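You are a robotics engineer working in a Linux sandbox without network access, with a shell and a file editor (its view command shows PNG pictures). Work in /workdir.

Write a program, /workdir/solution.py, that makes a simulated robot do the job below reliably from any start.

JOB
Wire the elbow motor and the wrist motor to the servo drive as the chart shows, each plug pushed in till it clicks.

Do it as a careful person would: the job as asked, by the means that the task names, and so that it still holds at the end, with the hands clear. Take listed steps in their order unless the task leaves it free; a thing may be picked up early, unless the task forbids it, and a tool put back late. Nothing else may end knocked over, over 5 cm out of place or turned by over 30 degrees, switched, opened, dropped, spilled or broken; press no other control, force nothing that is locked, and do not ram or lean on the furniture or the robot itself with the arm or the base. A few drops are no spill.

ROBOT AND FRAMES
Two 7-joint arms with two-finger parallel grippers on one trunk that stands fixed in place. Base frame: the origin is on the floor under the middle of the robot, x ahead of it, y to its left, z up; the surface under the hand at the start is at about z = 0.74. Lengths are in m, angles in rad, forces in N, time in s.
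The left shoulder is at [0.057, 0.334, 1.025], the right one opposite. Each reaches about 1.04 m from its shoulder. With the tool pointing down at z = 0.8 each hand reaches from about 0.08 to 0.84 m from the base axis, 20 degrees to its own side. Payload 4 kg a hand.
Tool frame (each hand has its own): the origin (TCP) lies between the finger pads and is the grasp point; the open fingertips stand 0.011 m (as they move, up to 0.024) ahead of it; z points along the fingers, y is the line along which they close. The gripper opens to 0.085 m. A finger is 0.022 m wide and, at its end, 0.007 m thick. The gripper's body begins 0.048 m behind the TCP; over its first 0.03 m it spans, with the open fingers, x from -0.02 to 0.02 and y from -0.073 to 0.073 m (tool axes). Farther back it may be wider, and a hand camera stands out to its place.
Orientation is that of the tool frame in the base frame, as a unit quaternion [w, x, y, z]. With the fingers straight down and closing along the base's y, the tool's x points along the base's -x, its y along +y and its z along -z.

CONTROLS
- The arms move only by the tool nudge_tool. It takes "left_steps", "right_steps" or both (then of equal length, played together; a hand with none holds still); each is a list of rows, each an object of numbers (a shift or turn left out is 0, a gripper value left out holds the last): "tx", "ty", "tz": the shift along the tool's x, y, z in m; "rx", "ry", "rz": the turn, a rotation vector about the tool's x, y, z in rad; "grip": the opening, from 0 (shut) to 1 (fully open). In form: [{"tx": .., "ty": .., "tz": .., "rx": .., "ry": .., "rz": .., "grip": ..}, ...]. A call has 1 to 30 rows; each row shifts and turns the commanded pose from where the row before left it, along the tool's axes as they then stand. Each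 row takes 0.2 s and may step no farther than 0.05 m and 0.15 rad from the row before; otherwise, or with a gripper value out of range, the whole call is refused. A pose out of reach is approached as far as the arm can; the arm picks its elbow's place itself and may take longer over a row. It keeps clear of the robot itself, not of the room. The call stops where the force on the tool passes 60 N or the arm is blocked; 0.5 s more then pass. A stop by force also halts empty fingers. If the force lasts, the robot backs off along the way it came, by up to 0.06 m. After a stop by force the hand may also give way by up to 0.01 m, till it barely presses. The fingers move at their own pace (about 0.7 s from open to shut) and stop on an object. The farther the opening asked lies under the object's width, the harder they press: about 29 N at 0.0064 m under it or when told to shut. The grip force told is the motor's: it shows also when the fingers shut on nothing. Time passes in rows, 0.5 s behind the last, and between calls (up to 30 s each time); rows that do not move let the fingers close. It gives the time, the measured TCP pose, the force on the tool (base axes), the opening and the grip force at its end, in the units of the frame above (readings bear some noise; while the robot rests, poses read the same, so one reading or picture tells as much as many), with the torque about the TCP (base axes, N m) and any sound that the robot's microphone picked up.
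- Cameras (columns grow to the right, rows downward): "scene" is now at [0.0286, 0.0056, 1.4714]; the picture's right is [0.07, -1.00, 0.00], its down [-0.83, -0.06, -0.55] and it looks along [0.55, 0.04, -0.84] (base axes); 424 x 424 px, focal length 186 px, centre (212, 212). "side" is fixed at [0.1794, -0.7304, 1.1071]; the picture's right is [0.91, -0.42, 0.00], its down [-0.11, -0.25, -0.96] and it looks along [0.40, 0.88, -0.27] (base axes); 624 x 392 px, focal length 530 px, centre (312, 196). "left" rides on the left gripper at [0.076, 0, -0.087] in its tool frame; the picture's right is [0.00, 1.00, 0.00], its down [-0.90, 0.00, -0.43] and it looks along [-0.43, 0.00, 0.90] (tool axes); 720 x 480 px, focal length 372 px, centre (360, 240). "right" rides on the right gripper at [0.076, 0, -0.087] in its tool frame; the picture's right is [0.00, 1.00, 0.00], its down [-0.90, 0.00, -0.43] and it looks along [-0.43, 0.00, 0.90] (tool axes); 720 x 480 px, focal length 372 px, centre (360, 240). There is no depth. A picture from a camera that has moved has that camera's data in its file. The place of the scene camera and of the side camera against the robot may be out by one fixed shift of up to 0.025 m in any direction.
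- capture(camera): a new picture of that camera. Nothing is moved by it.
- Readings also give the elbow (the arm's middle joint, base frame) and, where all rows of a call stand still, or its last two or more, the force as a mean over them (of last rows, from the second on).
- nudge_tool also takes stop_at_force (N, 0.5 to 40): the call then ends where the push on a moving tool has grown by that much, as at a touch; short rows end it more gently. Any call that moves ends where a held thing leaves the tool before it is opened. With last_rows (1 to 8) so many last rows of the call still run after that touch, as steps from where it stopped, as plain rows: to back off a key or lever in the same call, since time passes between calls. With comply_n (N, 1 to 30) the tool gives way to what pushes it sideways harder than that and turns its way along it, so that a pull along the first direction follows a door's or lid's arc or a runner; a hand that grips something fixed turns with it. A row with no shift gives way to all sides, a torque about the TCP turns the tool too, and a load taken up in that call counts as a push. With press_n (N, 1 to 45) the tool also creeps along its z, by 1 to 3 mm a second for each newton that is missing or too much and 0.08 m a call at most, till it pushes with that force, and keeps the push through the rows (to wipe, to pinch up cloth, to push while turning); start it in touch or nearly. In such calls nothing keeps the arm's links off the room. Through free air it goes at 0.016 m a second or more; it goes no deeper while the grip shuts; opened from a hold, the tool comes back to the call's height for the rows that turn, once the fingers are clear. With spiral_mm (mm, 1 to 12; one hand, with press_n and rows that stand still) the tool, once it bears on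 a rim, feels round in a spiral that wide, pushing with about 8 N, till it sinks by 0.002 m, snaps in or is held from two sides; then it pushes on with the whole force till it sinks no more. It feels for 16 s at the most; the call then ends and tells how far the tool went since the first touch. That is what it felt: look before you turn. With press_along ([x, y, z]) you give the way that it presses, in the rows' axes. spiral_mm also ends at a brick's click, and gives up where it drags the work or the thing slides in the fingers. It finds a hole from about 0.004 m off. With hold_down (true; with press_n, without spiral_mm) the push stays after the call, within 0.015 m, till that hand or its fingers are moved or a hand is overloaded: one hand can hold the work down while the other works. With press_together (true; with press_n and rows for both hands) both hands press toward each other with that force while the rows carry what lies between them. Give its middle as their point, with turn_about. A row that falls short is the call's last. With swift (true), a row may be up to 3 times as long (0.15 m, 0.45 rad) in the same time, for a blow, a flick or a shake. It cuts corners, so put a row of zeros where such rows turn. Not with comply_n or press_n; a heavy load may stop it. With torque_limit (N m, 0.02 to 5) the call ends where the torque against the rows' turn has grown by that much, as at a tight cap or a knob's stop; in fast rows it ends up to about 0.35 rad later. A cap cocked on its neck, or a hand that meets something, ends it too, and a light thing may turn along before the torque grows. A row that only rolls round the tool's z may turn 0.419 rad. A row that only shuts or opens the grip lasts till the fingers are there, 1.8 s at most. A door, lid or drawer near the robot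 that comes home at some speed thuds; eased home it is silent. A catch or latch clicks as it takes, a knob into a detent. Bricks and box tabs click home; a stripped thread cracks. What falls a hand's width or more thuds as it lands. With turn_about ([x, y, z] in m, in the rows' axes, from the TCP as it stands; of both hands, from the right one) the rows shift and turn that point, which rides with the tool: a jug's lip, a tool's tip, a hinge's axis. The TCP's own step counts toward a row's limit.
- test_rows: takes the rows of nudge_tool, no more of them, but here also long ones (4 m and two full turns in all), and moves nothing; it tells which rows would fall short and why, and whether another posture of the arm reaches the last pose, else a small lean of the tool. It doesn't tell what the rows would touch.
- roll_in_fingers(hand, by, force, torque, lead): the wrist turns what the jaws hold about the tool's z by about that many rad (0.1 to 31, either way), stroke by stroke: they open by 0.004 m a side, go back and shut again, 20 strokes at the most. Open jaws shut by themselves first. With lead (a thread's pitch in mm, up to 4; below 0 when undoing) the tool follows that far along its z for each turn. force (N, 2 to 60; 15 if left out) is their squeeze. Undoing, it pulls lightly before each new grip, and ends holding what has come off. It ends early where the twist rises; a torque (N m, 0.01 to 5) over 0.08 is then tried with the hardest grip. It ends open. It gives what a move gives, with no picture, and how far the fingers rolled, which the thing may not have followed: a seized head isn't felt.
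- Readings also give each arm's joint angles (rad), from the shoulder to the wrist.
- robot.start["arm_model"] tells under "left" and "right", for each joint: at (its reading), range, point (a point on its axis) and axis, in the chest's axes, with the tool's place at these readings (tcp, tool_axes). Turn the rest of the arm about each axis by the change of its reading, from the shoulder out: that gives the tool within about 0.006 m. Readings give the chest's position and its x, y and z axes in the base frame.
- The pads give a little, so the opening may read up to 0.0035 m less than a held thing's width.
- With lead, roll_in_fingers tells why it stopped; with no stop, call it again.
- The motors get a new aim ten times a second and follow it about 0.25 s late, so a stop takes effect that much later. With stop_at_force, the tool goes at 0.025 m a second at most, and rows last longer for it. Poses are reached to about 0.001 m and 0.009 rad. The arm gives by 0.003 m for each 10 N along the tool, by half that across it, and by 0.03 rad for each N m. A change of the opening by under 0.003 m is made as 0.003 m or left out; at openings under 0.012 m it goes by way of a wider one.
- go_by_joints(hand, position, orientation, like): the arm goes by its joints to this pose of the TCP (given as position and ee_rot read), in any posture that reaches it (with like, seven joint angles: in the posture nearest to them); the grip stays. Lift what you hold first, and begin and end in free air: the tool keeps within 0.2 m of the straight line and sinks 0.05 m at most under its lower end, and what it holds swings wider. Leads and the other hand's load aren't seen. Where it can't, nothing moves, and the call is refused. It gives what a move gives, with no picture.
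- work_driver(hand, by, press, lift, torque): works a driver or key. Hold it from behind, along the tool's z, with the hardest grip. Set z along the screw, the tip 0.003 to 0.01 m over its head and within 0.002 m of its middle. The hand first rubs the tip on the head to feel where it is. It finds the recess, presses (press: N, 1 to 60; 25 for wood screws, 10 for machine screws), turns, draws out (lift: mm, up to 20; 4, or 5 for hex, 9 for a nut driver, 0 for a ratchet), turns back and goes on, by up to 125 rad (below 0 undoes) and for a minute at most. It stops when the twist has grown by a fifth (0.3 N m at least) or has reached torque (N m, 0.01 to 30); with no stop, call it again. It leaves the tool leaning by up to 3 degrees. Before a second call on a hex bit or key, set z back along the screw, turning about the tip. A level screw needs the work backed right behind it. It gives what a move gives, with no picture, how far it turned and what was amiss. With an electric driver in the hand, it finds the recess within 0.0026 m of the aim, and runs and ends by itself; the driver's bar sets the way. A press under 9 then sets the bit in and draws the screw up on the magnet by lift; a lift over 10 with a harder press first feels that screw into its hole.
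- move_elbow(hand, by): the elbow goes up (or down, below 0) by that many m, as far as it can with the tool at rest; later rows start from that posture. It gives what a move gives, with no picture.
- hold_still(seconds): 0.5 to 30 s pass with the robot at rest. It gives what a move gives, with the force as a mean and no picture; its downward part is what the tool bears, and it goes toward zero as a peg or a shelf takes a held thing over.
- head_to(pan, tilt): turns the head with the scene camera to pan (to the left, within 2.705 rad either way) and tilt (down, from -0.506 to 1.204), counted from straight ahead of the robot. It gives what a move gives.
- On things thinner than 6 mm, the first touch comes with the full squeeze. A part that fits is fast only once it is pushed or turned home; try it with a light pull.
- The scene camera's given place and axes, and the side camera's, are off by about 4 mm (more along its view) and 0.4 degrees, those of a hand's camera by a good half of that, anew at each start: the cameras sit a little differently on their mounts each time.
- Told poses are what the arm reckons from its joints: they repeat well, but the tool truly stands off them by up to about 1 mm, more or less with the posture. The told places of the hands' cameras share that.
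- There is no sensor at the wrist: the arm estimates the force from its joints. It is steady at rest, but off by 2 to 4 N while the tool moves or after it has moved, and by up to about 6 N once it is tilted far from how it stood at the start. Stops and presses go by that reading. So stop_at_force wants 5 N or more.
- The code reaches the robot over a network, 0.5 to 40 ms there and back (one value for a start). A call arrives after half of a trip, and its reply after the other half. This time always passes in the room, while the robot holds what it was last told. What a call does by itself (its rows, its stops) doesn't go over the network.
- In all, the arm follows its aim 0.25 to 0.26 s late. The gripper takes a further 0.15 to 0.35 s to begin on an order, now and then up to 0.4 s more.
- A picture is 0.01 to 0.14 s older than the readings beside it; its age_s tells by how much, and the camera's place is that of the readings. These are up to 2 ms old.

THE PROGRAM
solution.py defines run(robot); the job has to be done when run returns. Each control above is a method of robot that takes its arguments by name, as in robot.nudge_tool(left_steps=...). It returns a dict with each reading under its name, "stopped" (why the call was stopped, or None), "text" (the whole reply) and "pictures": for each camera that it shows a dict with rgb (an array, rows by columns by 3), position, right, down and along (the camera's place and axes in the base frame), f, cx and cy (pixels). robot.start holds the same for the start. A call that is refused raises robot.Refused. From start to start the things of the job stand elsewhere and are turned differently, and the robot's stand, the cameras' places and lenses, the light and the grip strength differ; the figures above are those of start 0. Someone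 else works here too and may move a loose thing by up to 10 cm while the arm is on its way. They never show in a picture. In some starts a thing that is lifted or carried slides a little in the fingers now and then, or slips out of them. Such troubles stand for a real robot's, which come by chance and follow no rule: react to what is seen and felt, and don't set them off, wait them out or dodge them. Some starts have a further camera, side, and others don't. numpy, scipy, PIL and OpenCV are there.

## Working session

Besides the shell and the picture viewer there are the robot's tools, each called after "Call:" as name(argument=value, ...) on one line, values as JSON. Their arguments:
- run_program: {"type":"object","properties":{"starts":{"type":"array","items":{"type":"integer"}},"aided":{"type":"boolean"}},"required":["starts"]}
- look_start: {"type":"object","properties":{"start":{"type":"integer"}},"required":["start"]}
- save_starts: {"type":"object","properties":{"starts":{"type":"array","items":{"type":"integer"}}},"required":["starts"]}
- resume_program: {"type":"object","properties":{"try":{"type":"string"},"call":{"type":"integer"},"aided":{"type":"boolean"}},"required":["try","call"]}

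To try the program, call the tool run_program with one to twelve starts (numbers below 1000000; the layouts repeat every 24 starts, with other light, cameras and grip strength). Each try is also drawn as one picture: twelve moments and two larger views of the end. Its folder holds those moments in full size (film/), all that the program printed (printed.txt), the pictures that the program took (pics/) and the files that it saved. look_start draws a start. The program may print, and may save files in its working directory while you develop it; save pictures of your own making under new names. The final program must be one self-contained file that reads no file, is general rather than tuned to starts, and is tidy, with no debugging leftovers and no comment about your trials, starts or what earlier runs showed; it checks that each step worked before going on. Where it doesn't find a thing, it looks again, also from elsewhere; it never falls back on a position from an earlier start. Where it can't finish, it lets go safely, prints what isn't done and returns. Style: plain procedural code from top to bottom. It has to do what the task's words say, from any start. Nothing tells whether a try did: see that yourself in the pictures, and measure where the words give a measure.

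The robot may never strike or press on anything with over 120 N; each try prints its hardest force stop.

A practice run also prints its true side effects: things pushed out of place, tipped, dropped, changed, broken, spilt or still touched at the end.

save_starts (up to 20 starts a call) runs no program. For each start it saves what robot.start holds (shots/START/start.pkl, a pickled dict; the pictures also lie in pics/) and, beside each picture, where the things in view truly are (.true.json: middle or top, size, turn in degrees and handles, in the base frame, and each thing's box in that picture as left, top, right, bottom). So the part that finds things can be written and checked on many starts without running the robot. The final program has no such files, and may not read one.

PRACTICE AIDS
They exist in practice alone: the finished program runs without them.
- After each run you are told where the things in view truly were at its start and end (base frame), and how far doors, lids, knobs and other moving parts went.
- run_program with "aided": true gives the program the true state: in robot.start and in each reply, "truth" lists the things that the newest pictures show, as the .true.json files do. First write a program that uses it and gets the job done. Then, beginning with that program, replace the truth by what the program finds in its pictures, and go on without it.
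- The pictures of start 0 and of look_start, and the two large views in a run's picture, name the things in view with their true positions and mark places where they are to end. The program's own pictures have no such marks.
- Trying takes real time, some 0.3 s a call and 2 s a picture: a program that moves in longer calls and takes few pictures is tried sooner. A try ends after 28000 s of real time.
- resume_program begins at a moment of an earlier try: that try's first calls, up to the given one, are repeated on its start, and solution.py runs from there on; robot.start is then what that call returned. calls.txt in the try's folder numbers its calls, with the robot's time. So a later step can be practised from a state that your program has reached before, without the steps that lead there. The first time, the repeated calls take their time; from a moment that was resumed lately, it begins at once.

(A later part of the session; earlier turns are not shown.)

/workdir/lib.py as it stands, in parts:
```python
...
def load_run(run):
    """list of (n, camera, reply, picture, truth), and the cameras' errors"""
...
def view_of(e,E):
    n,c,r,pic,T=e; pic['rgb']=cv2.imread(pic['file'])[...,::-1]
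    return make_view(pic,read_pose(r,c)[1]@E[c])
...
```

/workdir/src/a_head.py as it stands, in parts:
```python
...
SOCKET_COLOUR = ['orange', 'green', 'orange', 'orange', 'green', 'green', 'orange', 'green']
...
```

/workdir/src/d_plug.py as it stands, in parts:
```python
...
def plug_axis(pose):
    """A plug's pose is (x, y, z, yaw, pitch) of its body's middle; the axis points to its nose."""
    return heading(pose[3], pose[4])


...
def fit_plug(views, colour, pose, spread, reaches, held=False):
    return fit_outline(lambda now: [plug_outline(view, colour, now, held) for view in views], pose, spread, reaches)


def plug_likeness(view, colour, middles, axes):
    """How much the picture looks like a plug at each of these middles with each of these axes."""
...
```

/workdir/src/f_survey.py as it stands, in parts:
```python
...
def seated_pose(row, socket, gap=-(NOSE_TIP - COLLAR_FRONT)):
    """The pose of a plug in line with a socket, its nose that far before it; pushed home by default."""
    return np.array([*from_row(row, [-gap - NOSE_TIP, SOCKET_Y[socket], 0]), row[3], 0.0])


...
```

```bash
cd /workdir; cat src/h_wire.py src/z_run.py dev.py lib.py
```

```text
# ---------------------------------------------------------------- picking up and plugging in

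def plug_frame(pose):
    return Rotation.from_euler('ZY', [pose[3], -pose[4]]).as_matrix()


def tool_for(hold, goal):
    """The tool pose that brings a held plug to a goal. A hold is the tool's pose and the plug's at one time."""
    (position, axes), pose = hold
    turn = plug_frame(goal) @ plug_frame(pose).T
    return goal[:3] + turn @ (position - pose[:3]), turn @ axes


def held_pose(job, hand, hold):
    """Where the held plug is now, if it has kept its place in the fingers."""
    (position, axes), pose = hold
    new_position, new_axes = read_pose(job.reply, hand)
    turn = new_axes @ axes.T
    x, y, z = turn @ plug_axis(pose)
    return np.array([*(new_position + turn @ (pose[:3] - position)), np.arctan2(y, x), np.arcsin(z)])


def holds_plug(job, hand, colour):
    return abs(job.reply[hand + '_gripper_width'] - 2 * BODY_RADIUS[colour] + 0.001) < 0.003


def choose_hand(job, grasp, yaw, goal, goal_yaw):
    """The hand that reaches both the grasp and the goal, the nearer one if both do."""
    between = tool_axes((yaw + goal_yaw) / 2)
    path = [(grasp + 0.12 * UP, tool_axes(yaw / 2)), (grasp, tool_axes(yaw)),
            (goal + 0.04 * UP, between), (goal, tool_axes(goal_yaw))]
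    for hand in sorted(HANDS, key=lambda h: -SIDE[h] * (grasp[1] + goal[1] + 0.05 * yaw)):
        if in_reach(job, hand, path):
            return hand
    return None


def hover(job, hand, position, yaw, opening):
    """Bring a hand over a place to grasp, and the other one out of its way."""
    path = [(position + 0.135 * UP, tool_axes(yaw)), (position + 0.08 * UP, tool_axes(yaw))]
    return move(job, {hand: path, other_hand(hand): [parked(other_hand(hand))]}, {hand: opening})


def find_again(job, hand, plug):
    """A plug's pose from close by, or None if it no longer lies where it was seen."""
    view = look(job, hand)
    height = plug.pose[2] - TABLE - BODY_RADIUS[plug.colour]
    for pose in detect_plugs(view, job.row, plug.colour, to_row(job.row, plug.pose[:3])[:2], (0.012, 0.012), height):
        pose, share = fit_plug([view], plug.colour, pose, [0.004, 0.004, 0.002, 0.2, 0.1], (5, 3, 2))
        moved, turned = np.linalg.norm(pose[:2] - plug.pose[:2]), abs(wrap(pose[3] - plug.pose[3]))
        if share > 0.3 and moved < 0.01 and turned < 0.35:
            return pose
    return None


def take(job, hand, position, yaw):
    """Come down on a place, feeling for anything in the way, and shut the fingers."""
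    axes = tool_axes(yaw)
    move(job, {hand: [(position + 0.06 * UP, axes)]})
    move(job, {hand: [(position, axes)]}, stride=0.02, stop_at_force=10)
    if read_pose(job.reply, hand)[0][2] > position[2] + 0.004:
        return False
    set_opening(job, hand, 0.0)
    return True


def let_go(job, hand):
    if job.reply[hand + '_grasp_force'] > 5:
        set_opening(job, hand, job.reply[hand + '_gripper_width'] + 0.014)
    rise(job, hand)


def tug(job, plugs, plug):
    """Pull a plug that can't be grasped into the open by its cord."""
    _, position, yaw, shift = best_tug(job, obstacles_for(job, plugs, plug), plug)
    hand = None if position is None else choose_hand(job, position, yaw, position + shift, yaw)
    if hand is None or not hover(job, hand, position, yaw, TUG_OPENING):
        return
    if take(job, hand, position, yaw) and job.reply[hand + '_gripper_width'] > 0.001:
        shift_hand(job, hand, 0.004 * UP)
        shift_hand(job, hand, shift, stride=0.02, stop_at_force=8)
    let_go(job, hand)


def way_out(job, obstacles, colour, pose):
    """Poses by which a plug comes out from under what is over its nose, and up in front of the housings."""
    for back in np.arange(0, 0.061, 0.005):
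        front = along_plug(pose, np.linspace(BODY_FRONT, NOSE_TIP, 6) - back)
        gaps = np.linalg.norm(obstacles[:, None, :2] - front[:, :2], axis=-1).min(1) - obstacles[:, 3]
        if not np.any((gaps < BODY_RADIUS[colour] + 0.002) & (obstacles[:, 2] > pose[2])):
            break
    low = np.array([*along_plug(pose, -back) + 0.002 * UP, *pose[3:]])
    high = np.array([*low[:2], TABLE + 0.075, *pose[3:]])
    beyond = max(to_row(job.row, high[:3])[0] + 0.05, 0)
    return [low, high] + [high - [*(beyond * heading(job.row[3])), 0, 0]] * bool(beyond)


def locate_held(view, colour, expected):
    """The pose of the plug in the fingers, which may have slid or tipped there."""
    best = (-np.inf, expected)
    for pitch in np.arange(-0.6, 0.61, 0.1):
        tipped = expected + [0, 0, 0, 0, pitch]
        image, place, normals = plug_outline(view, colour, tipped, held=True)
        for ahead, up in itertools.product(np.arange(-0.014, 0.0141, 0.001), (-0.004, 0, 0.004)):
            pose = tipped + [*(ahead * heading(expected[3]) + up * UP), 0, 0]
            pixels = place(pose)
            contrast = sample(image, pixels - 3 * normals) - sample(image, pixels + 3 * normals)
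            score = np.clip(contrast, -0.4, 0.4).mean() - 0.05 * abs(pitch) - 5 * abs(up)
            if score > best[0]:
                best = (score, pose)
    return fit_plug([view], colour, best[1], [0.005, 0.004, 0.005, 0.02, 0.15], (5, 3, 2, 2), held=True)


def line_up(job, hand, socket, hold):
    """Bring the held plug in line with its socket by sight. Gives the hold and the row as seen, or None."""
    colour, row = SOCKET_COLOUR[socket], job.row
    for _ in range(4):
        if not holds_plug(job, hand, colour):
            return None
        view = look(job, hand)
        pose, share = locate_held(view, colour, held_pose(job, hand, hold))
        if share < 0.4:
            return None
        hold = (read_pose(job.reply, hand), pose)
        seen_row, share = fit_rings([view], row, [socket], [0.002, 0.003, 0.001, 1e-5], (6, 3, 2, 2))
        row = seen_row if share > 0.25 else row
        goal = seated_pose(row, socket, gap=0.012)
        if np.linalg.norm(along_plug(pose, NOSE_TIP) - along_plug(goal, NOSE_TIP)) < 0.005 and abs(pose[4]) < 0.1:
            return hold, row
        move(job, {hand: [tool_for(hold, goal)]}, stride=0.02)
    return None


def push_home(job, hand, row, depth):
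    """Push straight on, ever harder, till the plug clicks, then ease off. Tells whether it clicked."""
    along, clicked = heading(row[3]), False
    start, pushed, strain = read_pose(job.reply, hand)[0], 0.0, 0.0
    while not clicked and strain < 0.017:
        step = max(depth - pushed, 0.004)
        shift_hand(job, hand, step * along, stride=0.005)
        clicked, pushed = 'snap' in job.reply.get('heard', ''), pushed + step
        strain = pushed - (read_pose(job.reply, hand)[0] - start) @ along
        if job.reply['stopped'] or pushed > depth + 0.025:
            break
    if not job.reply['stopped']:
        shift_hand(job, hand, -max(strain - 0.001, 0) * along)
    return clicked


def plug_in(job, hand, socket, hold, row):
    """Set the nose of the lined-up plug into its socket, feeling for the hole if need be, and push it home."""
    def nose_depth():
        return to_row(row, along_plug(held_pose(job, hand, hold), NOSE_TIP))[0]

    move(job, {hand: [tool_for(hold, seated_pose(row, socket, gap=0.003))]})
    move(job, {hand: [tool_for(hold, seated_pose(row, socket, gap=-0.005))]}, stride=0.005)
    if nose_depth() < 0.0018:
        along = read_pose(job.reply, hand)[1].T @ heading(row[3])
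        job.reply = job.robot.nudge_tool(**{hand + '_steps': [{'tx': 0.0}] * 3},
                                         press_n=10, press_along=along.tolist(), spiral_mm=4)
        if 'snap' in job.reply.get('heard', ''):
            return True
    return nose_depth() > 0.0018 and push_home(job, hand, row, NOSE_TIP - COLLAR_FRONT - nose_depth())


def wire(job, plugs, plug, socket):
    """Pick a plug up and plug it into a socket, or else lay it down again. Tells whether it clicked."""
    colour, obstacles = plug.colour, obstacles_for(job, plugs, plug)
    _, station, opening = best_grasp(obstacles, colour, plug.pose)
    grasp = grasp_position(colour, plug.pose, station)
    hand = choose_hand(job, grasp, plug.pose[3], seated_pose(job.row, socket)[:3] + 0.018 * UP, job.row[3])
    if hand is None or not hover(job, hand, grasp, plug.pose[3], opening):
        return False
    pose = find_again(job, hand, plug)
    if pose is None:
        return False
    clicked = False
    if take(job, hand, grasp_position(colour, pose, station), pose[3]) and holds_plug(job, hand, colour):
        pose = np.array([*pose[:2], max(pose[2], TABLE + BODY_RADIUS[colour]), pose[3], 0.0])
        hold, before = (read_pose(job.reply, hand), pose), seated_pose(job.row, socket, gap=0.012)
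        way = way_out(job, obstacles, colour, pose) + [before + [0, 0, 0.025, 0, 0], before]
        path = [tool_for(hold, goal) for goal in way]
        if move(job, {hand: path}, stride=0.02):
            for _ in range(3):
                lined_up = line_up(job, hand, socket, hold)
                if lined_up is None:
                    break
                hold, row = lined_up
                clicked = plug_in(job, hand, socket, hold, row)
                if clicked:
                    break
                shift_hand(job, hand, -0.015 * heading(row[3]), stride=0.005)
                move(job, {hand: [tool_for(hold, before)]})
            if not clicked and holds_plug(job, hand, colour):
                move(job, {hand: path[-2:0:-1]}, stride=0.02)
                move(job, {hand: path[:1]}, stride=0.02, stop_at_force=8)
    let_go(job, hand)
    return clicked


# ---------------------------------------------------------------- the job

def wire_all(job):
    calibrate_cameras(job)
    job.row = find_row(job)
    for _ in range(16):
        if len(job.seated) == len(SOCKET_Y):
            return
        plugs = survey(job)
        moves = rank_moves(job, plugs)
        if not moves:
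            raise RuntimeError('the remaining plugs were not found')
        _, plug, socket, blocked = moves[0]
        if blocked:
            tug(job, plugs, plug)
        elif wire(job, plugs, plug, socket):
            job.seated.add(socket)
        else:
            job.failures[socket] += 1
        for hand in HANDS:
            rise(job, hand)


def run(robot):
    job = SimpleNamespace(robot=robot, reply=robot.start, camera_error={}, row=None, seated=set(),
                          failures=[0] * len(SOCKET_Y))
    try:
        wire_all(job)
    except (RuntimeError, robot.Refused) as trouble:
        print('Stopped:', trouble)
    survey(job)
    for socket, name in enumerate(SOCKET_NAME):
        if socket not in job.seated:
            print('Not plugged in:', name)


# ================================================================ development logging (not part of the final program)
import pickle, time, traceback
np.set_printoptions(suppress=True, linewidth=220, precision=4)
DEV = SimpleNamespace(log=[], n=0, truth={}, views=[], k=0, t0=time.time())

class Spy:
    def __init__(s, robot):
        s._r = robot; s.start = robot.start; s.Refused = robot.Refused; s.last = robot.start
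        for t in robot.start.get('truth', []) or []: pass
    def __getattr__(s, name):
        f = getattr(s._r, name)
        def call(**k):
            DEV.n += 1
            r = f(**k)
            if name == 'capture':
                DEV.truth = r.get('truth', [])
                DEV.log.append((DEV.n, k['camera'], {a: b for a, b in s.last.items() if a not in ('pictures', 'truth', 'arm_model')},
                                {a: b for a, b in r['pictures'][k['camera']].items() if a != 'rgb'}, r.get('truth')))
            elif name == 'test_rows':
                if 'short' in r['text']: print(f'   #{DEV.n} test', r['text'][:200])
            else:
                s.last = r
                hs = [h for h in HANDS if h + '_steps' in k] or ([k['hand']] if 'hand' in k else [])
                extra = {a: b for a, b in k.items() if not a.endswith('_steps') and a != 'press_along'}
                new = {a: b for a, b in r.items() if not a.startswith(('left', 'right', 'chest', 'head', 'pictures', 'truth', 'text', 'stopped')) and a != 't'}
                if len(hs) == 1 or r['stopped'] or new:
                    h = hs[0] if hs else 'left'
                    print(f"   #{DEV.n} t{r['t']} {h[0]}{len(k.get(h + '_steps', []))}", r[h + '_position'], 'F', r[h + '_wrist_force'], 'w', r[h + '_gripper_width'],
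                          'el', round(r[h + '_elbow'][2], 2), extra or '', (r['stopped'] or '')[:170], new or '')
            return r
        return call

def _wrap(name, after):
    f = globals()[name]
    def g(*a, **k):
        r = f(*a, **k)
        try: after(r, *a, **k)
        except Exception: traceback.print_exc()
        return r
    globals()[name] = g

def _err(pose):
    T = [t for t in DEV.truth or [] if 'plug' in t['name']]
    if not T: return ''
    c = along_plug(pose, 0.0065); t = min(T, key=lambda t: np.linalg.norm(c - t['centre']))
    return f"err {((c - t['centre']) * 1e3).round(1)} yaw {np.degrees(wrap(pose[3] - np.radians(t['yaw'] + 90))):.0f} tilt {t['tilt']}"

_make_view = make_view
def make_view(picture, shift=0.0):
    v = _make_view(picture, shift); v['rgb'] = picture['rgb']; v['n'] = DEV.n; DEV.views = (DEV.views + [v])[-6:]
    return v

def _draw(v, items, cords=(), K=1):
    im = cv2.resize(np.ascontiguousarray(v['rgb'][..., ::-1]), None, fx=K, fy=K, interpolation=cv2.INTER_CUBIC)
    for c in cords: cv2.polylines(im, [((project(v, c) + .5) * K - .5).round().astype('i4')], False, (255, 255, 255), 1)
    for col, pose in items:
        if in_picture(v, pose[:3]):
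            for u in (plug_outline(v, col, pose)[1](pose) + .5) * K - .5: cv2.circle(im, tuple(np.round(u).astype(int).tolist()), 0, (0, 255, 255), -1)
            a = np.round((project(v, along_plug(pose, np.array([BODY_FRONT, NOSE_TIP]))) + .5) * K - .5).astype(int).tolist()
            cv2.line(im, tuple(a[0]), tuple(a[1]), (255, 0, 255), 1)
    return im[::-1, ::-1]

def _survey(plugs, job, *a, **k):
    print(f'SURVEY #{DEV.n} real {time.time() - DEV.t0:.0f}s', ' | '.join(
        f"{i}{p.colour[0]}>{plugs.index(p.mate) if p.mate else None} " + (f'S{p.socket}' if p.socket is not None else
        f"{(to_row(job.row, p.pose[:3]) * 1e3 + [0, 0, 50]).round().astype(int).tolist()} {np.degrees(p.pose[3]):.0f}") for i, p in enumerate(plugs)))
    cv2.imwrite(f's{DEV.n:03d}.jpg', np.hstack([_draw(v, [(p.colour, p.pose) for p in plugs], [p.cord for p in plugs if p.mate]) for v in DEV.views[-2:]]))

SimpleNamespace = type('NS', (SimpleNamespace,), {'__eq__': lambda a, b: a is b, '__hash__': lambda a: id(a)})
_wrap('survey', _survey)
_wrap('find_row', lambda r, job: print('ROW', r, {h: (e * 1e3).round(1).tolist() for h, e in job.camera_error.items()}))
_wrap('rank_moves', lambda r, job, plugs: print('MOVES', [(round(float(m[0]), 2), plugs.index(m[1]), m[2]) + ('B',) * bool(m[3]) for m in r]))
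_wrap('find_again', lambda r, job, hand, plug: print('  again', hand, None if r is None else f'{r} d {((r - plug.pose)[:3] * 1e3).round(1)} {_err(r)}'))
_wrap('locate_held', lambda r, view, colour, e: print('  held', ((r[0] - e)[:3] * 1e3).round(1), np.degrees(r[0][3:]).round(1), f'share {r[1]:.2f}', 'nose', along_plug(r[0], NOSE_TIP), _err(r[0])))
_wrap('fit_rings', lambda r, views, row, sockets, *a: print('  ring', socket_at(r[0], sockets[0]), ((r[0] - row)[:3] * 1e3).round(1), f'share {r[1]:.2f}'))
_wrap('best_tug', lambda r, *a: print('  TUG', r))
_wrap('wire', lambda r, job, plugs, plug, socket: print('WIRE', socket, r))

_run = run
def run(robot):
    try: _run(Spy(robot))
    except Exception: print(traceback.format_exc())
    print('real', time.time() - DEV.t0)
    pickle.dump(DEV.log, open('log.pkl', 'wb'))
import glob,pickle,json,time,sys
exec(''.join(open(f).read() for f in sorted(glob.glob('/workdir/src/*.py'))))
np.set_printoptions(suppress=True,linewidth=200,precision=4)
def draw_plug(im,v,col,pose,K=1,c=(0,255,255)):
    for u in (plug_outline(v,col,pose)[1](pose)+.5)*K-.5: cv2.circle(im,tuple(np.round(u).astype(int).tolist()),0 if K<3 else 1,c,-1)
    a=np.round((project(v,along_plug(pose,np.array([BODY_FRONT,NOSE_TIP])))+.5)*K-.5).astype(int).tolist()
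    cv2.line(im,tuple(a[0]),tuple(a[1]),(255,0,255),1)
def bgr(pic,K=1,g=1): return cv2.resize((255*(pic['rgb'][...,::-1]/255)**g).astype('u1'),None,fx=K,fy=K,interpolation=cv2.INTER_CUBIC)
import os
def load_run(run):
    """list of (n, camera, reply, picture, truth), and the cameras' errors"""
    d=glob.glob(f'/workdir/runs/{run:03d}_*')[0]
    L=pickle.load(open(d+'/log.pkl','rb'))
    fs=[f for f in sorted(glob.glob(d+'/pics/*.png'),key=lambda f:int(os.path.basename(f).split('_')[0])) if not os.path.basename(f).startswith('000')]
    fs=fs[len(fs)-len(L):]
    out=[]
    for (n,c,r,pic,T),f in zip(L,fs):
        assert c in f,(c,f)
        out.append((n,c,r,dict(pic,file=f),T))
    line=[l for l in open(d+'/printed.txt') if l.startswith('ROW')]
    E={h:np.array(v)/1e3 for h,v in eval(line[0][line[0].index('{'):]).items()} if line else None
    row=np.array(line[0][5:line[0].index(']')].split(),float) if line else None
    return out,E,row
def view_of(e,E):
    n,c,r,pic,T=e; pic['rgb']=cv2.imread(pic['file'])[...,::-1]
    return make_view(pic,read_pose(r,c)[1]@E[c])
def true_held(e):
    n,c,r,pic,T=e; p,R=read_pose(r,c)
    if not T or not 0.013<r[c+'_gripper_width']<0.021: return None
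    t=min([t for t in T if 'plug' in t['name']],key=lambda t:np.linalg.norm(p+R@[0,0,.017]-t['centre']))
    pitch=np.radians(90-t['tilt']); yaw=np.radians(t['yaw']+90)
    return t['name'].split()[0],t
```

```bash
cd /workdir; ls runs; ls runs/009_start10 2>/dev/null | head -30; ls runs/*start10* | head -60; grep -E '^(SURVEY|MOVES|WIRE|ROW|  TUG)' runs/0*start10/printed.txt | cut -c1-260 | tail -45
```

```text
003_start0
004_start0
005_start0
006_start0
007_start10
008_start9
009_start0
009_start10
009_start5
009_start9
calls.txt
film
film.png
log.pkl
pics
printed.txt
s006.jpg
s024.jpg
s042.jpg
s060.jpg
s078.jpg
s096.jpg
s113.jpg
s131.jpg
s139.jpg
s151.jpg
s163.jpg
s181.jpg
solution.py
runs/007_start10:
calls.txt
film
film.png
log.pkl
pics
printed.txt
solution.py

runs/009_start10:
calls.txt
film
film.png
log.pkl
pics
printed.txt
s006.jpg
s024.jpg
s042.jpg
s060.jpg
s078.jpg
s096.jpg
s113.jpg
s131.jpg
s139.jpg
s151.jpg
s163.jpg
s181.jpg
solution.py
runs/009_start10/printed.txt:ROW [ 0.6756  0.0312  0.7892 -0.    ] {'left': [-2.7, 1.3, 2.3], 'right': [-2.1, 0.2, 1.5]}
runs/009_start10/printed.txt:SURVEY #6 real 12s 0o>2 [39, 455, 10] -2 | 1o>3 [-141, -68, 8] 9 | 2o>0 [32, 299, 8] -3 | 3o>1 [-145, 82, 9] 4 | 4g>6 [-80, -227, 5] -2 | 5g>7 [-48, 127, 7] -3 | 6g>4 [-87, -382, 9] -2 | 7g>5 [-56, -29, 6] -3
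runs/009_start10/printed.txt:MOVES [(1.92, 3, 3), (2.23, 1, 6), (2.35, 7, 4), (2.66, 5, 1), (2.92, 4, 5), (3.23, 6, 7), (4.26, 0, 0), (6.95, 2, 2, 'B')]
runs/009_start10/printed.txt:WIRE 3 True
runs/009_start10/printed.txt:SURVEY #24 real 71s 0o>2 S3 | 1o>3 [39, 455, 10] -2 | 2o>0 [-137, -82, 8] -12 | 3o>1 [31, 299, 10] -3 | 4g>7 [-49, 127, 9] -2 | 5g>6 [-80, -226, 6] -2 | 6g>5 [-87, -381, 9] -1 | 7g>4 [-57, -29, 8] -3
runs/009_start10/printed.txt:MOVES [(1.16, 4, 1), (1.21, 2, 6), (1.58, 7, 4), (2.76, 1, 0), (3.95, 5, 5), (4.26, 6, 7), (5.45, 3, 2, 'B')]
runs/009_start10/printed.txt:WIRE 1 True
runs/009_start10/printed.txt:SURVEY #42 real 122s 0o>2 S3 | 1o>3 [39, 455, 10] -2 | 2o>0 [-137, -82, 8] -12 | 3o>1 [31, 298, 10] -3 | 4g>6 S1 | 5g>7 [-80, -226, 6] -2 | 6g>4 [-56, -26, 7] -27 | 7g>5 [-87, -381, 9] -2
runs/009_start10/printed.txt:MOVES [(0.63, 6, 4), (1.07, 2, 6), (1.26, 1, 0), (2.57, 5, 5), (2.88, 7, 7), (3.95, 3, 2, 'B')]
runs/009_start10/printed.txt:WIRE 4 True
runs/009_start10/printed.txt:SURVEY #60 real 182s 0o>2 S3 | 1o>3 [39, 455, 10] -2 | 2o>0 [-137, -82, 7] -12 | 3o>1 [32, 299, 8] -3 | 4g>5 S1 | 5g>4 S4 | 6g>7 [-80, -226, 5] -2 | 7g>6 [-87, -382, 9] -2
runs/009_start10/printed.txt:MOVES [(0.1, 2, 6), (1.26, 1, 0), (2.45, 6, 5), (2.76, 7, 7), (3.95, 3, 2, 'B')]
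runs/009_start10/printed.txt:WIRE 6 True
runs/009_start10/printed.txt:SURVEY #78 real 234s 0o>1 S3 | 1o>0 S6 | 2o>3 [39, 455, 10] -3 | 3o>2 [32, 299, 9] -3 | 4g>5 S1 | 5g>4 S4 | 6g>7 [-80, -226, 6] -1 | 7g>6 [-87, -381, 9] -2
runs/009_start10/printed.txt:MOVES [(1.02, 6, 5), (1.26, 2, 0), (1.26, 7, 7), (3.95, 3, 2, 'B')]
runs/009_start10/printed.txt:WIRE 5 True
runs/009_start10/printed.txt:SURVEY #96 real 291s 0o>1 S3 | 1o>0 S6 | 2o>3 [39, 455, 10] -3 | 3o>2 [32, 299, 9] -3 | 4g>5 S1 | 5g>4 S4 | 6g>7 S5 | 7g>6 [-97, -291, 5] -39
runs/009_start10/printed.txt:MOVES [(0.0, 7, 7), (1.26, 2, 0), (3.95, 3, 2, 'B')]
runs/009_start10/printed.txt:WIRE 7 True
runs/009_start10/printed.txt:SURVEY #113 real 348s 0o>1 S3 | 1o>0 S6 | 2o>3 [39, 455, 10] -2 | 3o>2 [32, 299, 9] -3 | 4g>5 S1 | 5g>4 S4 | 6g>7 S5 | 7g>6 S7
runs/009_start10/printed.txt:MOVES [(1.26, 2, 0), (3.95, 3, 2, 'B')]
runs/009_start10/printed.txt:WIRE 0 True
runs/009_start10/printed.txt:SURVEY #131 real 402s 0o>3 S0 | 1o>2 S3 | 2o>1 S6 | 3o>0 [17, 279, 9] 70 | 4g>5 S1 | 5g>4 S4 | 6g>7 S5 | 7g>6 S7
runs/009_start10/printed.txt:MOVES [(3.0, 3, 2, 'B')]
runs/009_start10/printed.txt:  TUG (np.float64(4.633307083644044), array([0.6105, 0.1875, 0.7637]), np.float64(0.2350731636887513), array([-0.0334, -0.0498,  0.    ]))
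runs/009_start10/printed.txt:SURVEY #139 real 437s 0o>3 S0 | 1o>2 S3 | 2o>1 S6 | 3o>0 [16, 279, 10] 76 | 4g>5 S1 | 5g>4 S4 | 6g>7 S5 | 7g>6 S7
runs/009_start10/printed.txt:MOVES [(3.0, 3, 2, 'B')]
runs/009_start10/printed.txt:  TUG (np.float64(5.101307586948913), array([0.6151, 0.1864, 0.7637]), np.float64(0.1684322329758592), array([-0.0315, -0.051 ,  0.    ]))
runs/009_start10/printed.txt:SURVEY #151 real 507s 0o>3 S0 | 1o>2 S3 | 2o>1 S6 | 3o>0 [-13, 194, 10] 59 | 4g>5 S1 | 5g>4 S4 | 6g>7 S5 | 7g>6 S7
runs/009_start10/printed.txt:MOVES [(3.0, 3, 2, 'B')]
runs/009_start10/printed.txt:  TUG (np.float64(0.6808518081334565), array([0.619 , 0.1636, 0.7637]), np.float64(0.6182651763198312), array([-0.0488, -0.0696,  0.    ]))
runs/009_start10/printed.txt:SURVEY #163 real 557s 0o>3 S0 | 1o>2 S3 | 2o>1 S6 | 3o>0 [-44, 99, 9] 12 | 4g>5 S1 | 5g>4 S4 | 6g>7 S5 | 7g>6 S7
runs/009_start10/printed.txt:MOVES [(0.0, 3, 2)]
runs/009_start10/printed.txt:WIRE 2 True
runs/009_start10/printed.txt:SURVEY #181 real 611s 0o>1 S0 | 1o>0 S2 | 2o>3 S3 | 3o>2 S6 | 4g>5 S1 | 5g>4 S4 | 6g>7 S5 | 7g>6 S7
```

View /workdir/runs/009_start10/s006.jpg

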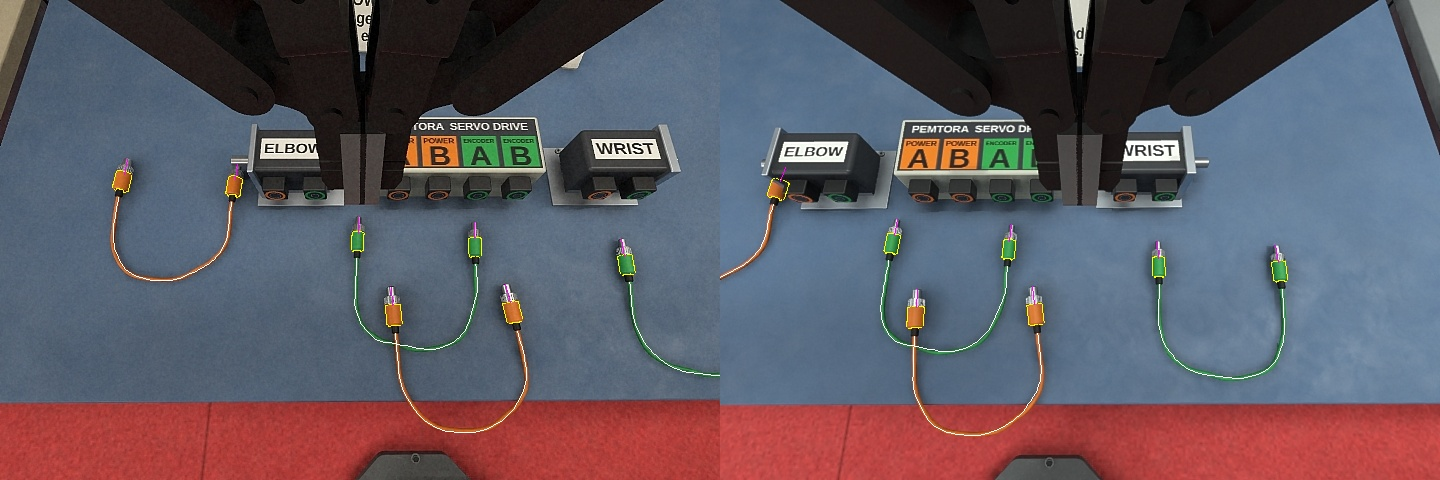

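View /workdir/start0/pics/000_scene.png

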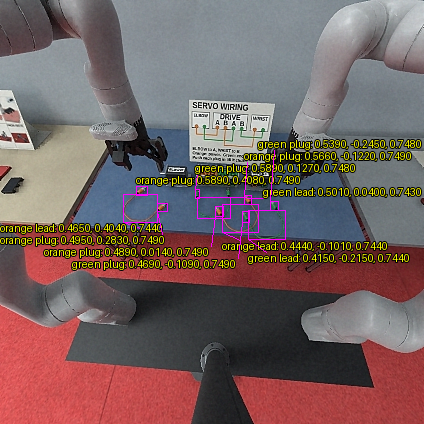

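```bash
cd /workdir; sed -i "s#d=glob.glob(f'/workdir/runs/{run:03d}_\*')\[0\]#d=glob.glob(f'/workdir/runs/{run:03d}_*' if isinstance(run,int) else f'/workdir/runs/{run}')[0]#" lib.py
cat > t14.py <<'EOF'
from lib import *
import re
for run in ['009_start0','009_start5','009_start9','009_start10','008_start9']:
    L,E,row=load_run(run); by={e[0]:e for e in L}
    res={}
    for l in open(f'runs/{run}/printed.txt'):
        if l.startswith('SURVEY'):
            n=int(l.split()[1][1:]); S=[int(s) for s in re.findall(r' S(\d)',l)]
            if n-1 not in by: continue
            views=[view_of(by[n-1],E),view_of(by[n],E)]
            for s in range(8):
                col,pose=SOCKET_COLOUR[s],seated_pose(row,s)
                lk=[float(plug_likeness(v,col,pose[:3],plug_axis(pose))) for v in views]
                if s in S:
                    p,sh=fit_plug([v for v,k in zip(views,lk) if k>.5] or views,col,pose,[.005,.002,.001,.02,.02],(5,3,2))
                    res.setdefault(s,[]).append((round(max(lk),2),round((p[0]-pose[0])*1e3,1),round(sh,2)))
                else: res.setdefault('free',[]).append(max(lk))
    print(run,'free max',max(res.pop('free')))
    for s in sorted(res): a=np.array(res[s]); print('  ',s,a.min(0),a.max(0))
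EOF
python3 t14.py
```

```text
009_start0 free max -0.24855880439281464
   0 [1.35 1.   0.94] [1.43 1.3  0.97]
   1 [1.34 0.4  0.91] [1.36 0.9  0.93]
   2 [1.39 0.7  0.93] [1.45 1.1  0.96]
   3 [1.42 0.9  0.96] [1.42 0.9  0.96]
   4 [ 1.2  -0.2   0.82] [1.34 0.4  0.88]
   5 [1.35 0.8  0.79] [1.4  1.   0.87]
   6 [1.44 1.4  0.75] [1.46 1.6  0.78]
   7 [1.38 1.4  0.75] [1.41 1.7  0.75]
009_start5 free max -0.0772726982831955
   0 [ 1.49 -1.4   0.95] [ 1.49 -1.4   0.95]
   1 [ 1.4 -1.4  0.9] [ 1.42 -1.1   0.94]
   2 [ 1.47 -1.2   0.93] [ 1.49 -0.6   0.97]
   3 [ 1.44 -1.2   0.94] [ 1.49 -0.6   0.98]
   4 [ 1.46 -1.    0.91] [ 1.47 -0.7   0.94]
   5 [ 1.47 -1.1   0.92] [ 1.48 -1.    0.94]
   6 [ 1.47 -0.5   0.93] [ 1.49 -0.2   0.97]
   7 [ 1.45 -0.5   0.9 ] [ 1.48 -0.4   0.94]
009_start9 free max -0.21462023258209229
   0 [ 1.41 -1.7   0.9 ] [1.44 0.2  0.96]
   1 [ 1.33 -1.8   0.88] [1.36 0.1  0.94]
   2 [ 1.4  -1.4   0.75] [1.48 0.2  0.97]
   3 [ 1.4  -0.4   0.97] [1.45 0.3  0.98]
   4 [ 1.2  -1.5   0.92] [1.41 0.   0.93]
   5 [ 1.39 -0.4   0.91] [1.41 0.1  0.92]
   6 [ 1.48 -0.5   0.94] [1.48 0.1  0.97]
   7 [ 1.44 -0.7   0.93] [ 1.44 -0.7   0.93]
009_start10 free max -0.21177075803279877
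   0 [ 1.41 -0.7   0.91] [ 1.49 -0.2   0.95]
   1 [ 1.39 -1.8   0.9 ] [ 1.43 -0.5   0.96]
   2 [ 1.48 -0.1   0.96] [ 1.48 -0.1   0.96]
   3 [ 1.45 -0.7   0.93] [ 1.49 -0.1   0.95]
   4 [ 1.38 -0.6   0.91] [ 1.41 -0.2   0.94]
   5 [ 1.39 -0.5   0.9 ] [ 1.42 -0.1   0.95]
   6 [ 1.45 -0.1   0.94] [1.47 0.3  0.97]
   7 [ 1.39 -0.6   0.9 ] [ 1.42 -0.3   0.94]
008_start9 free max -0.20418716967105865
   0 [ 1.39 -0.5   0.55] [1.44 0.5  0.96]
   1 [ 1.26 -0.8   0.72] [1.36 0.3  0.94]
   2 [ 1.43 -2.6   0.83] [1.47 0.2  0.98]
   4 [ 1.36 -2.2   0.81] [ 1.43 -0.1   0.95]
   6 [ 1.43 -3.    0.93] [ 1.48 -0.3   0.98]
   7 [ 1.39 -2.8   0.9 ] [ 1.43 -0.1   0.94]
```

```bash
cd /workdir; awk '/^SURVEY #131/,/^SURVEY #163/' runs/009_start10/printed.txt | grep -v '^SURVEY\|^MOVES' | cut -c1-200; python3 - <<'EOF'
import cv2,numpy as np
ims=[cv2.imread(f'/workdir/runs/009_start10/s{n}.jpg')[90:400,100:500] for n in (131,139,151,163)]
cv2.imwrite('/workdir/v/a.jpg',np.hstack(ims))
EOF
```

```text
  TUG (np.float64(4.633307083644044), array([0.6105, 0.1875, 0.7637]), np.float64(0.2350731636887513), array([-0.0334, -0.0498,  0.    ]))
   #134 t171.2 l1 [0.6098, 0.1872, 0.824] F [1.0, 0.2, -0.9] w 0.022 el 1.22   
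   #135 t174.1 l4 [0.6115, 0.1865, 0.7679] F [-0.9, 0.0, 7.3] w 0.022 el 1.19 {'stop_at_force': 10}  
   #136 t175.8 l6 [0.6114, 0.1881, 0.8958] F [0.1, 0.4, -0.1] w 0.022 el 1.25   
  TUG (np.float64(5.101307586948913), array([0.6151, 0.1864, 0.7637]), np.float64(0.1684322329758592), array([-0.0315, -0.051 ,  0.    ]))
   #142 t184.3 l1 [0.6143, 0.186, 0.8235] F [0.1, -0.4, -0.1] w 0.022 el 1.21   
   #143 t187.2 l3 [0.6152, 0.1864, 0.7651] F [0.9, -1.6, 2.3] w 0.0216 el 1.19 {'stop_at_force': 10}  
   #144 t188.5 l1 [0.6155, 0.1871, 0.7642] F [-0.3, 0.1, 0.7] w 0.0041 el 1.19   
   #145 t189.2 l1 [0.6165, 0.1868, 0.7682] F [0.3, -0.5, -0.7] w 0.0041 el 1.19   
   #146 t192.1 l4 [0.5841, 0.1362, 0.7674] F [0.7, 1.1, -0.8] w 0.0041 el 1.19 {'stop_at_force': 8}  
   #147 t193.2 l1 [0.5841, 0.1362, 0.7675] F [0.1, 0.6, -0.5] w 0.0181 el 1.19   
   #148 t194.9 l6 [0.5836, 0.1356, 0.901] F [0.5, 0.5, -0.9] w 0.0181 el 1.26   
  TUG (np.float64(0.6808518081334565), array([0.619 , 0.1636, 0.7637]), np.float64(0.6182651763198312), array([-0.0488, -0.0696,  0.    ]))
   #154 t203.5 l1 [0.6193, 0.1635, 0.824] F [-0.4, -0.7, -0.4] w 0.022 el 1.23   
   #155 t206.4 l4 [0.619, 0.1635, 0.7639] F [0.5, 0.8, 0.2] w 0.022 el 1.2 {'stop_at_force': 10}  
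   #156 t207.8 l1 [0.6191, 0.1634, 0.764] F [0.6, 0.0, 0.0] w 0.0041 el 1.2   
   #157 t208.5 l1 [0.6185, 0.1635, 0.7675] F [-0.6, -0.3, -0.3] w 0.0041 el 1.2   
   #158 t212.4 l5 [0.5698, 0.0942, 0.7674] F [0.5, 0.8, -1.7] w 0.0041 el 1.21 {'stop_at_force': 8}  
   #159 t213.5 l1 [0.5698, 0.0943, 0.7675] F [0.4, 1.0, -1.2] w 0.0181 el 1.21   
   #160 t215.2 l6 [0.5695, 0.0942, 0.8998] F [0.7, 0.2, 0.3] w 0.0181 el 1.27   
```

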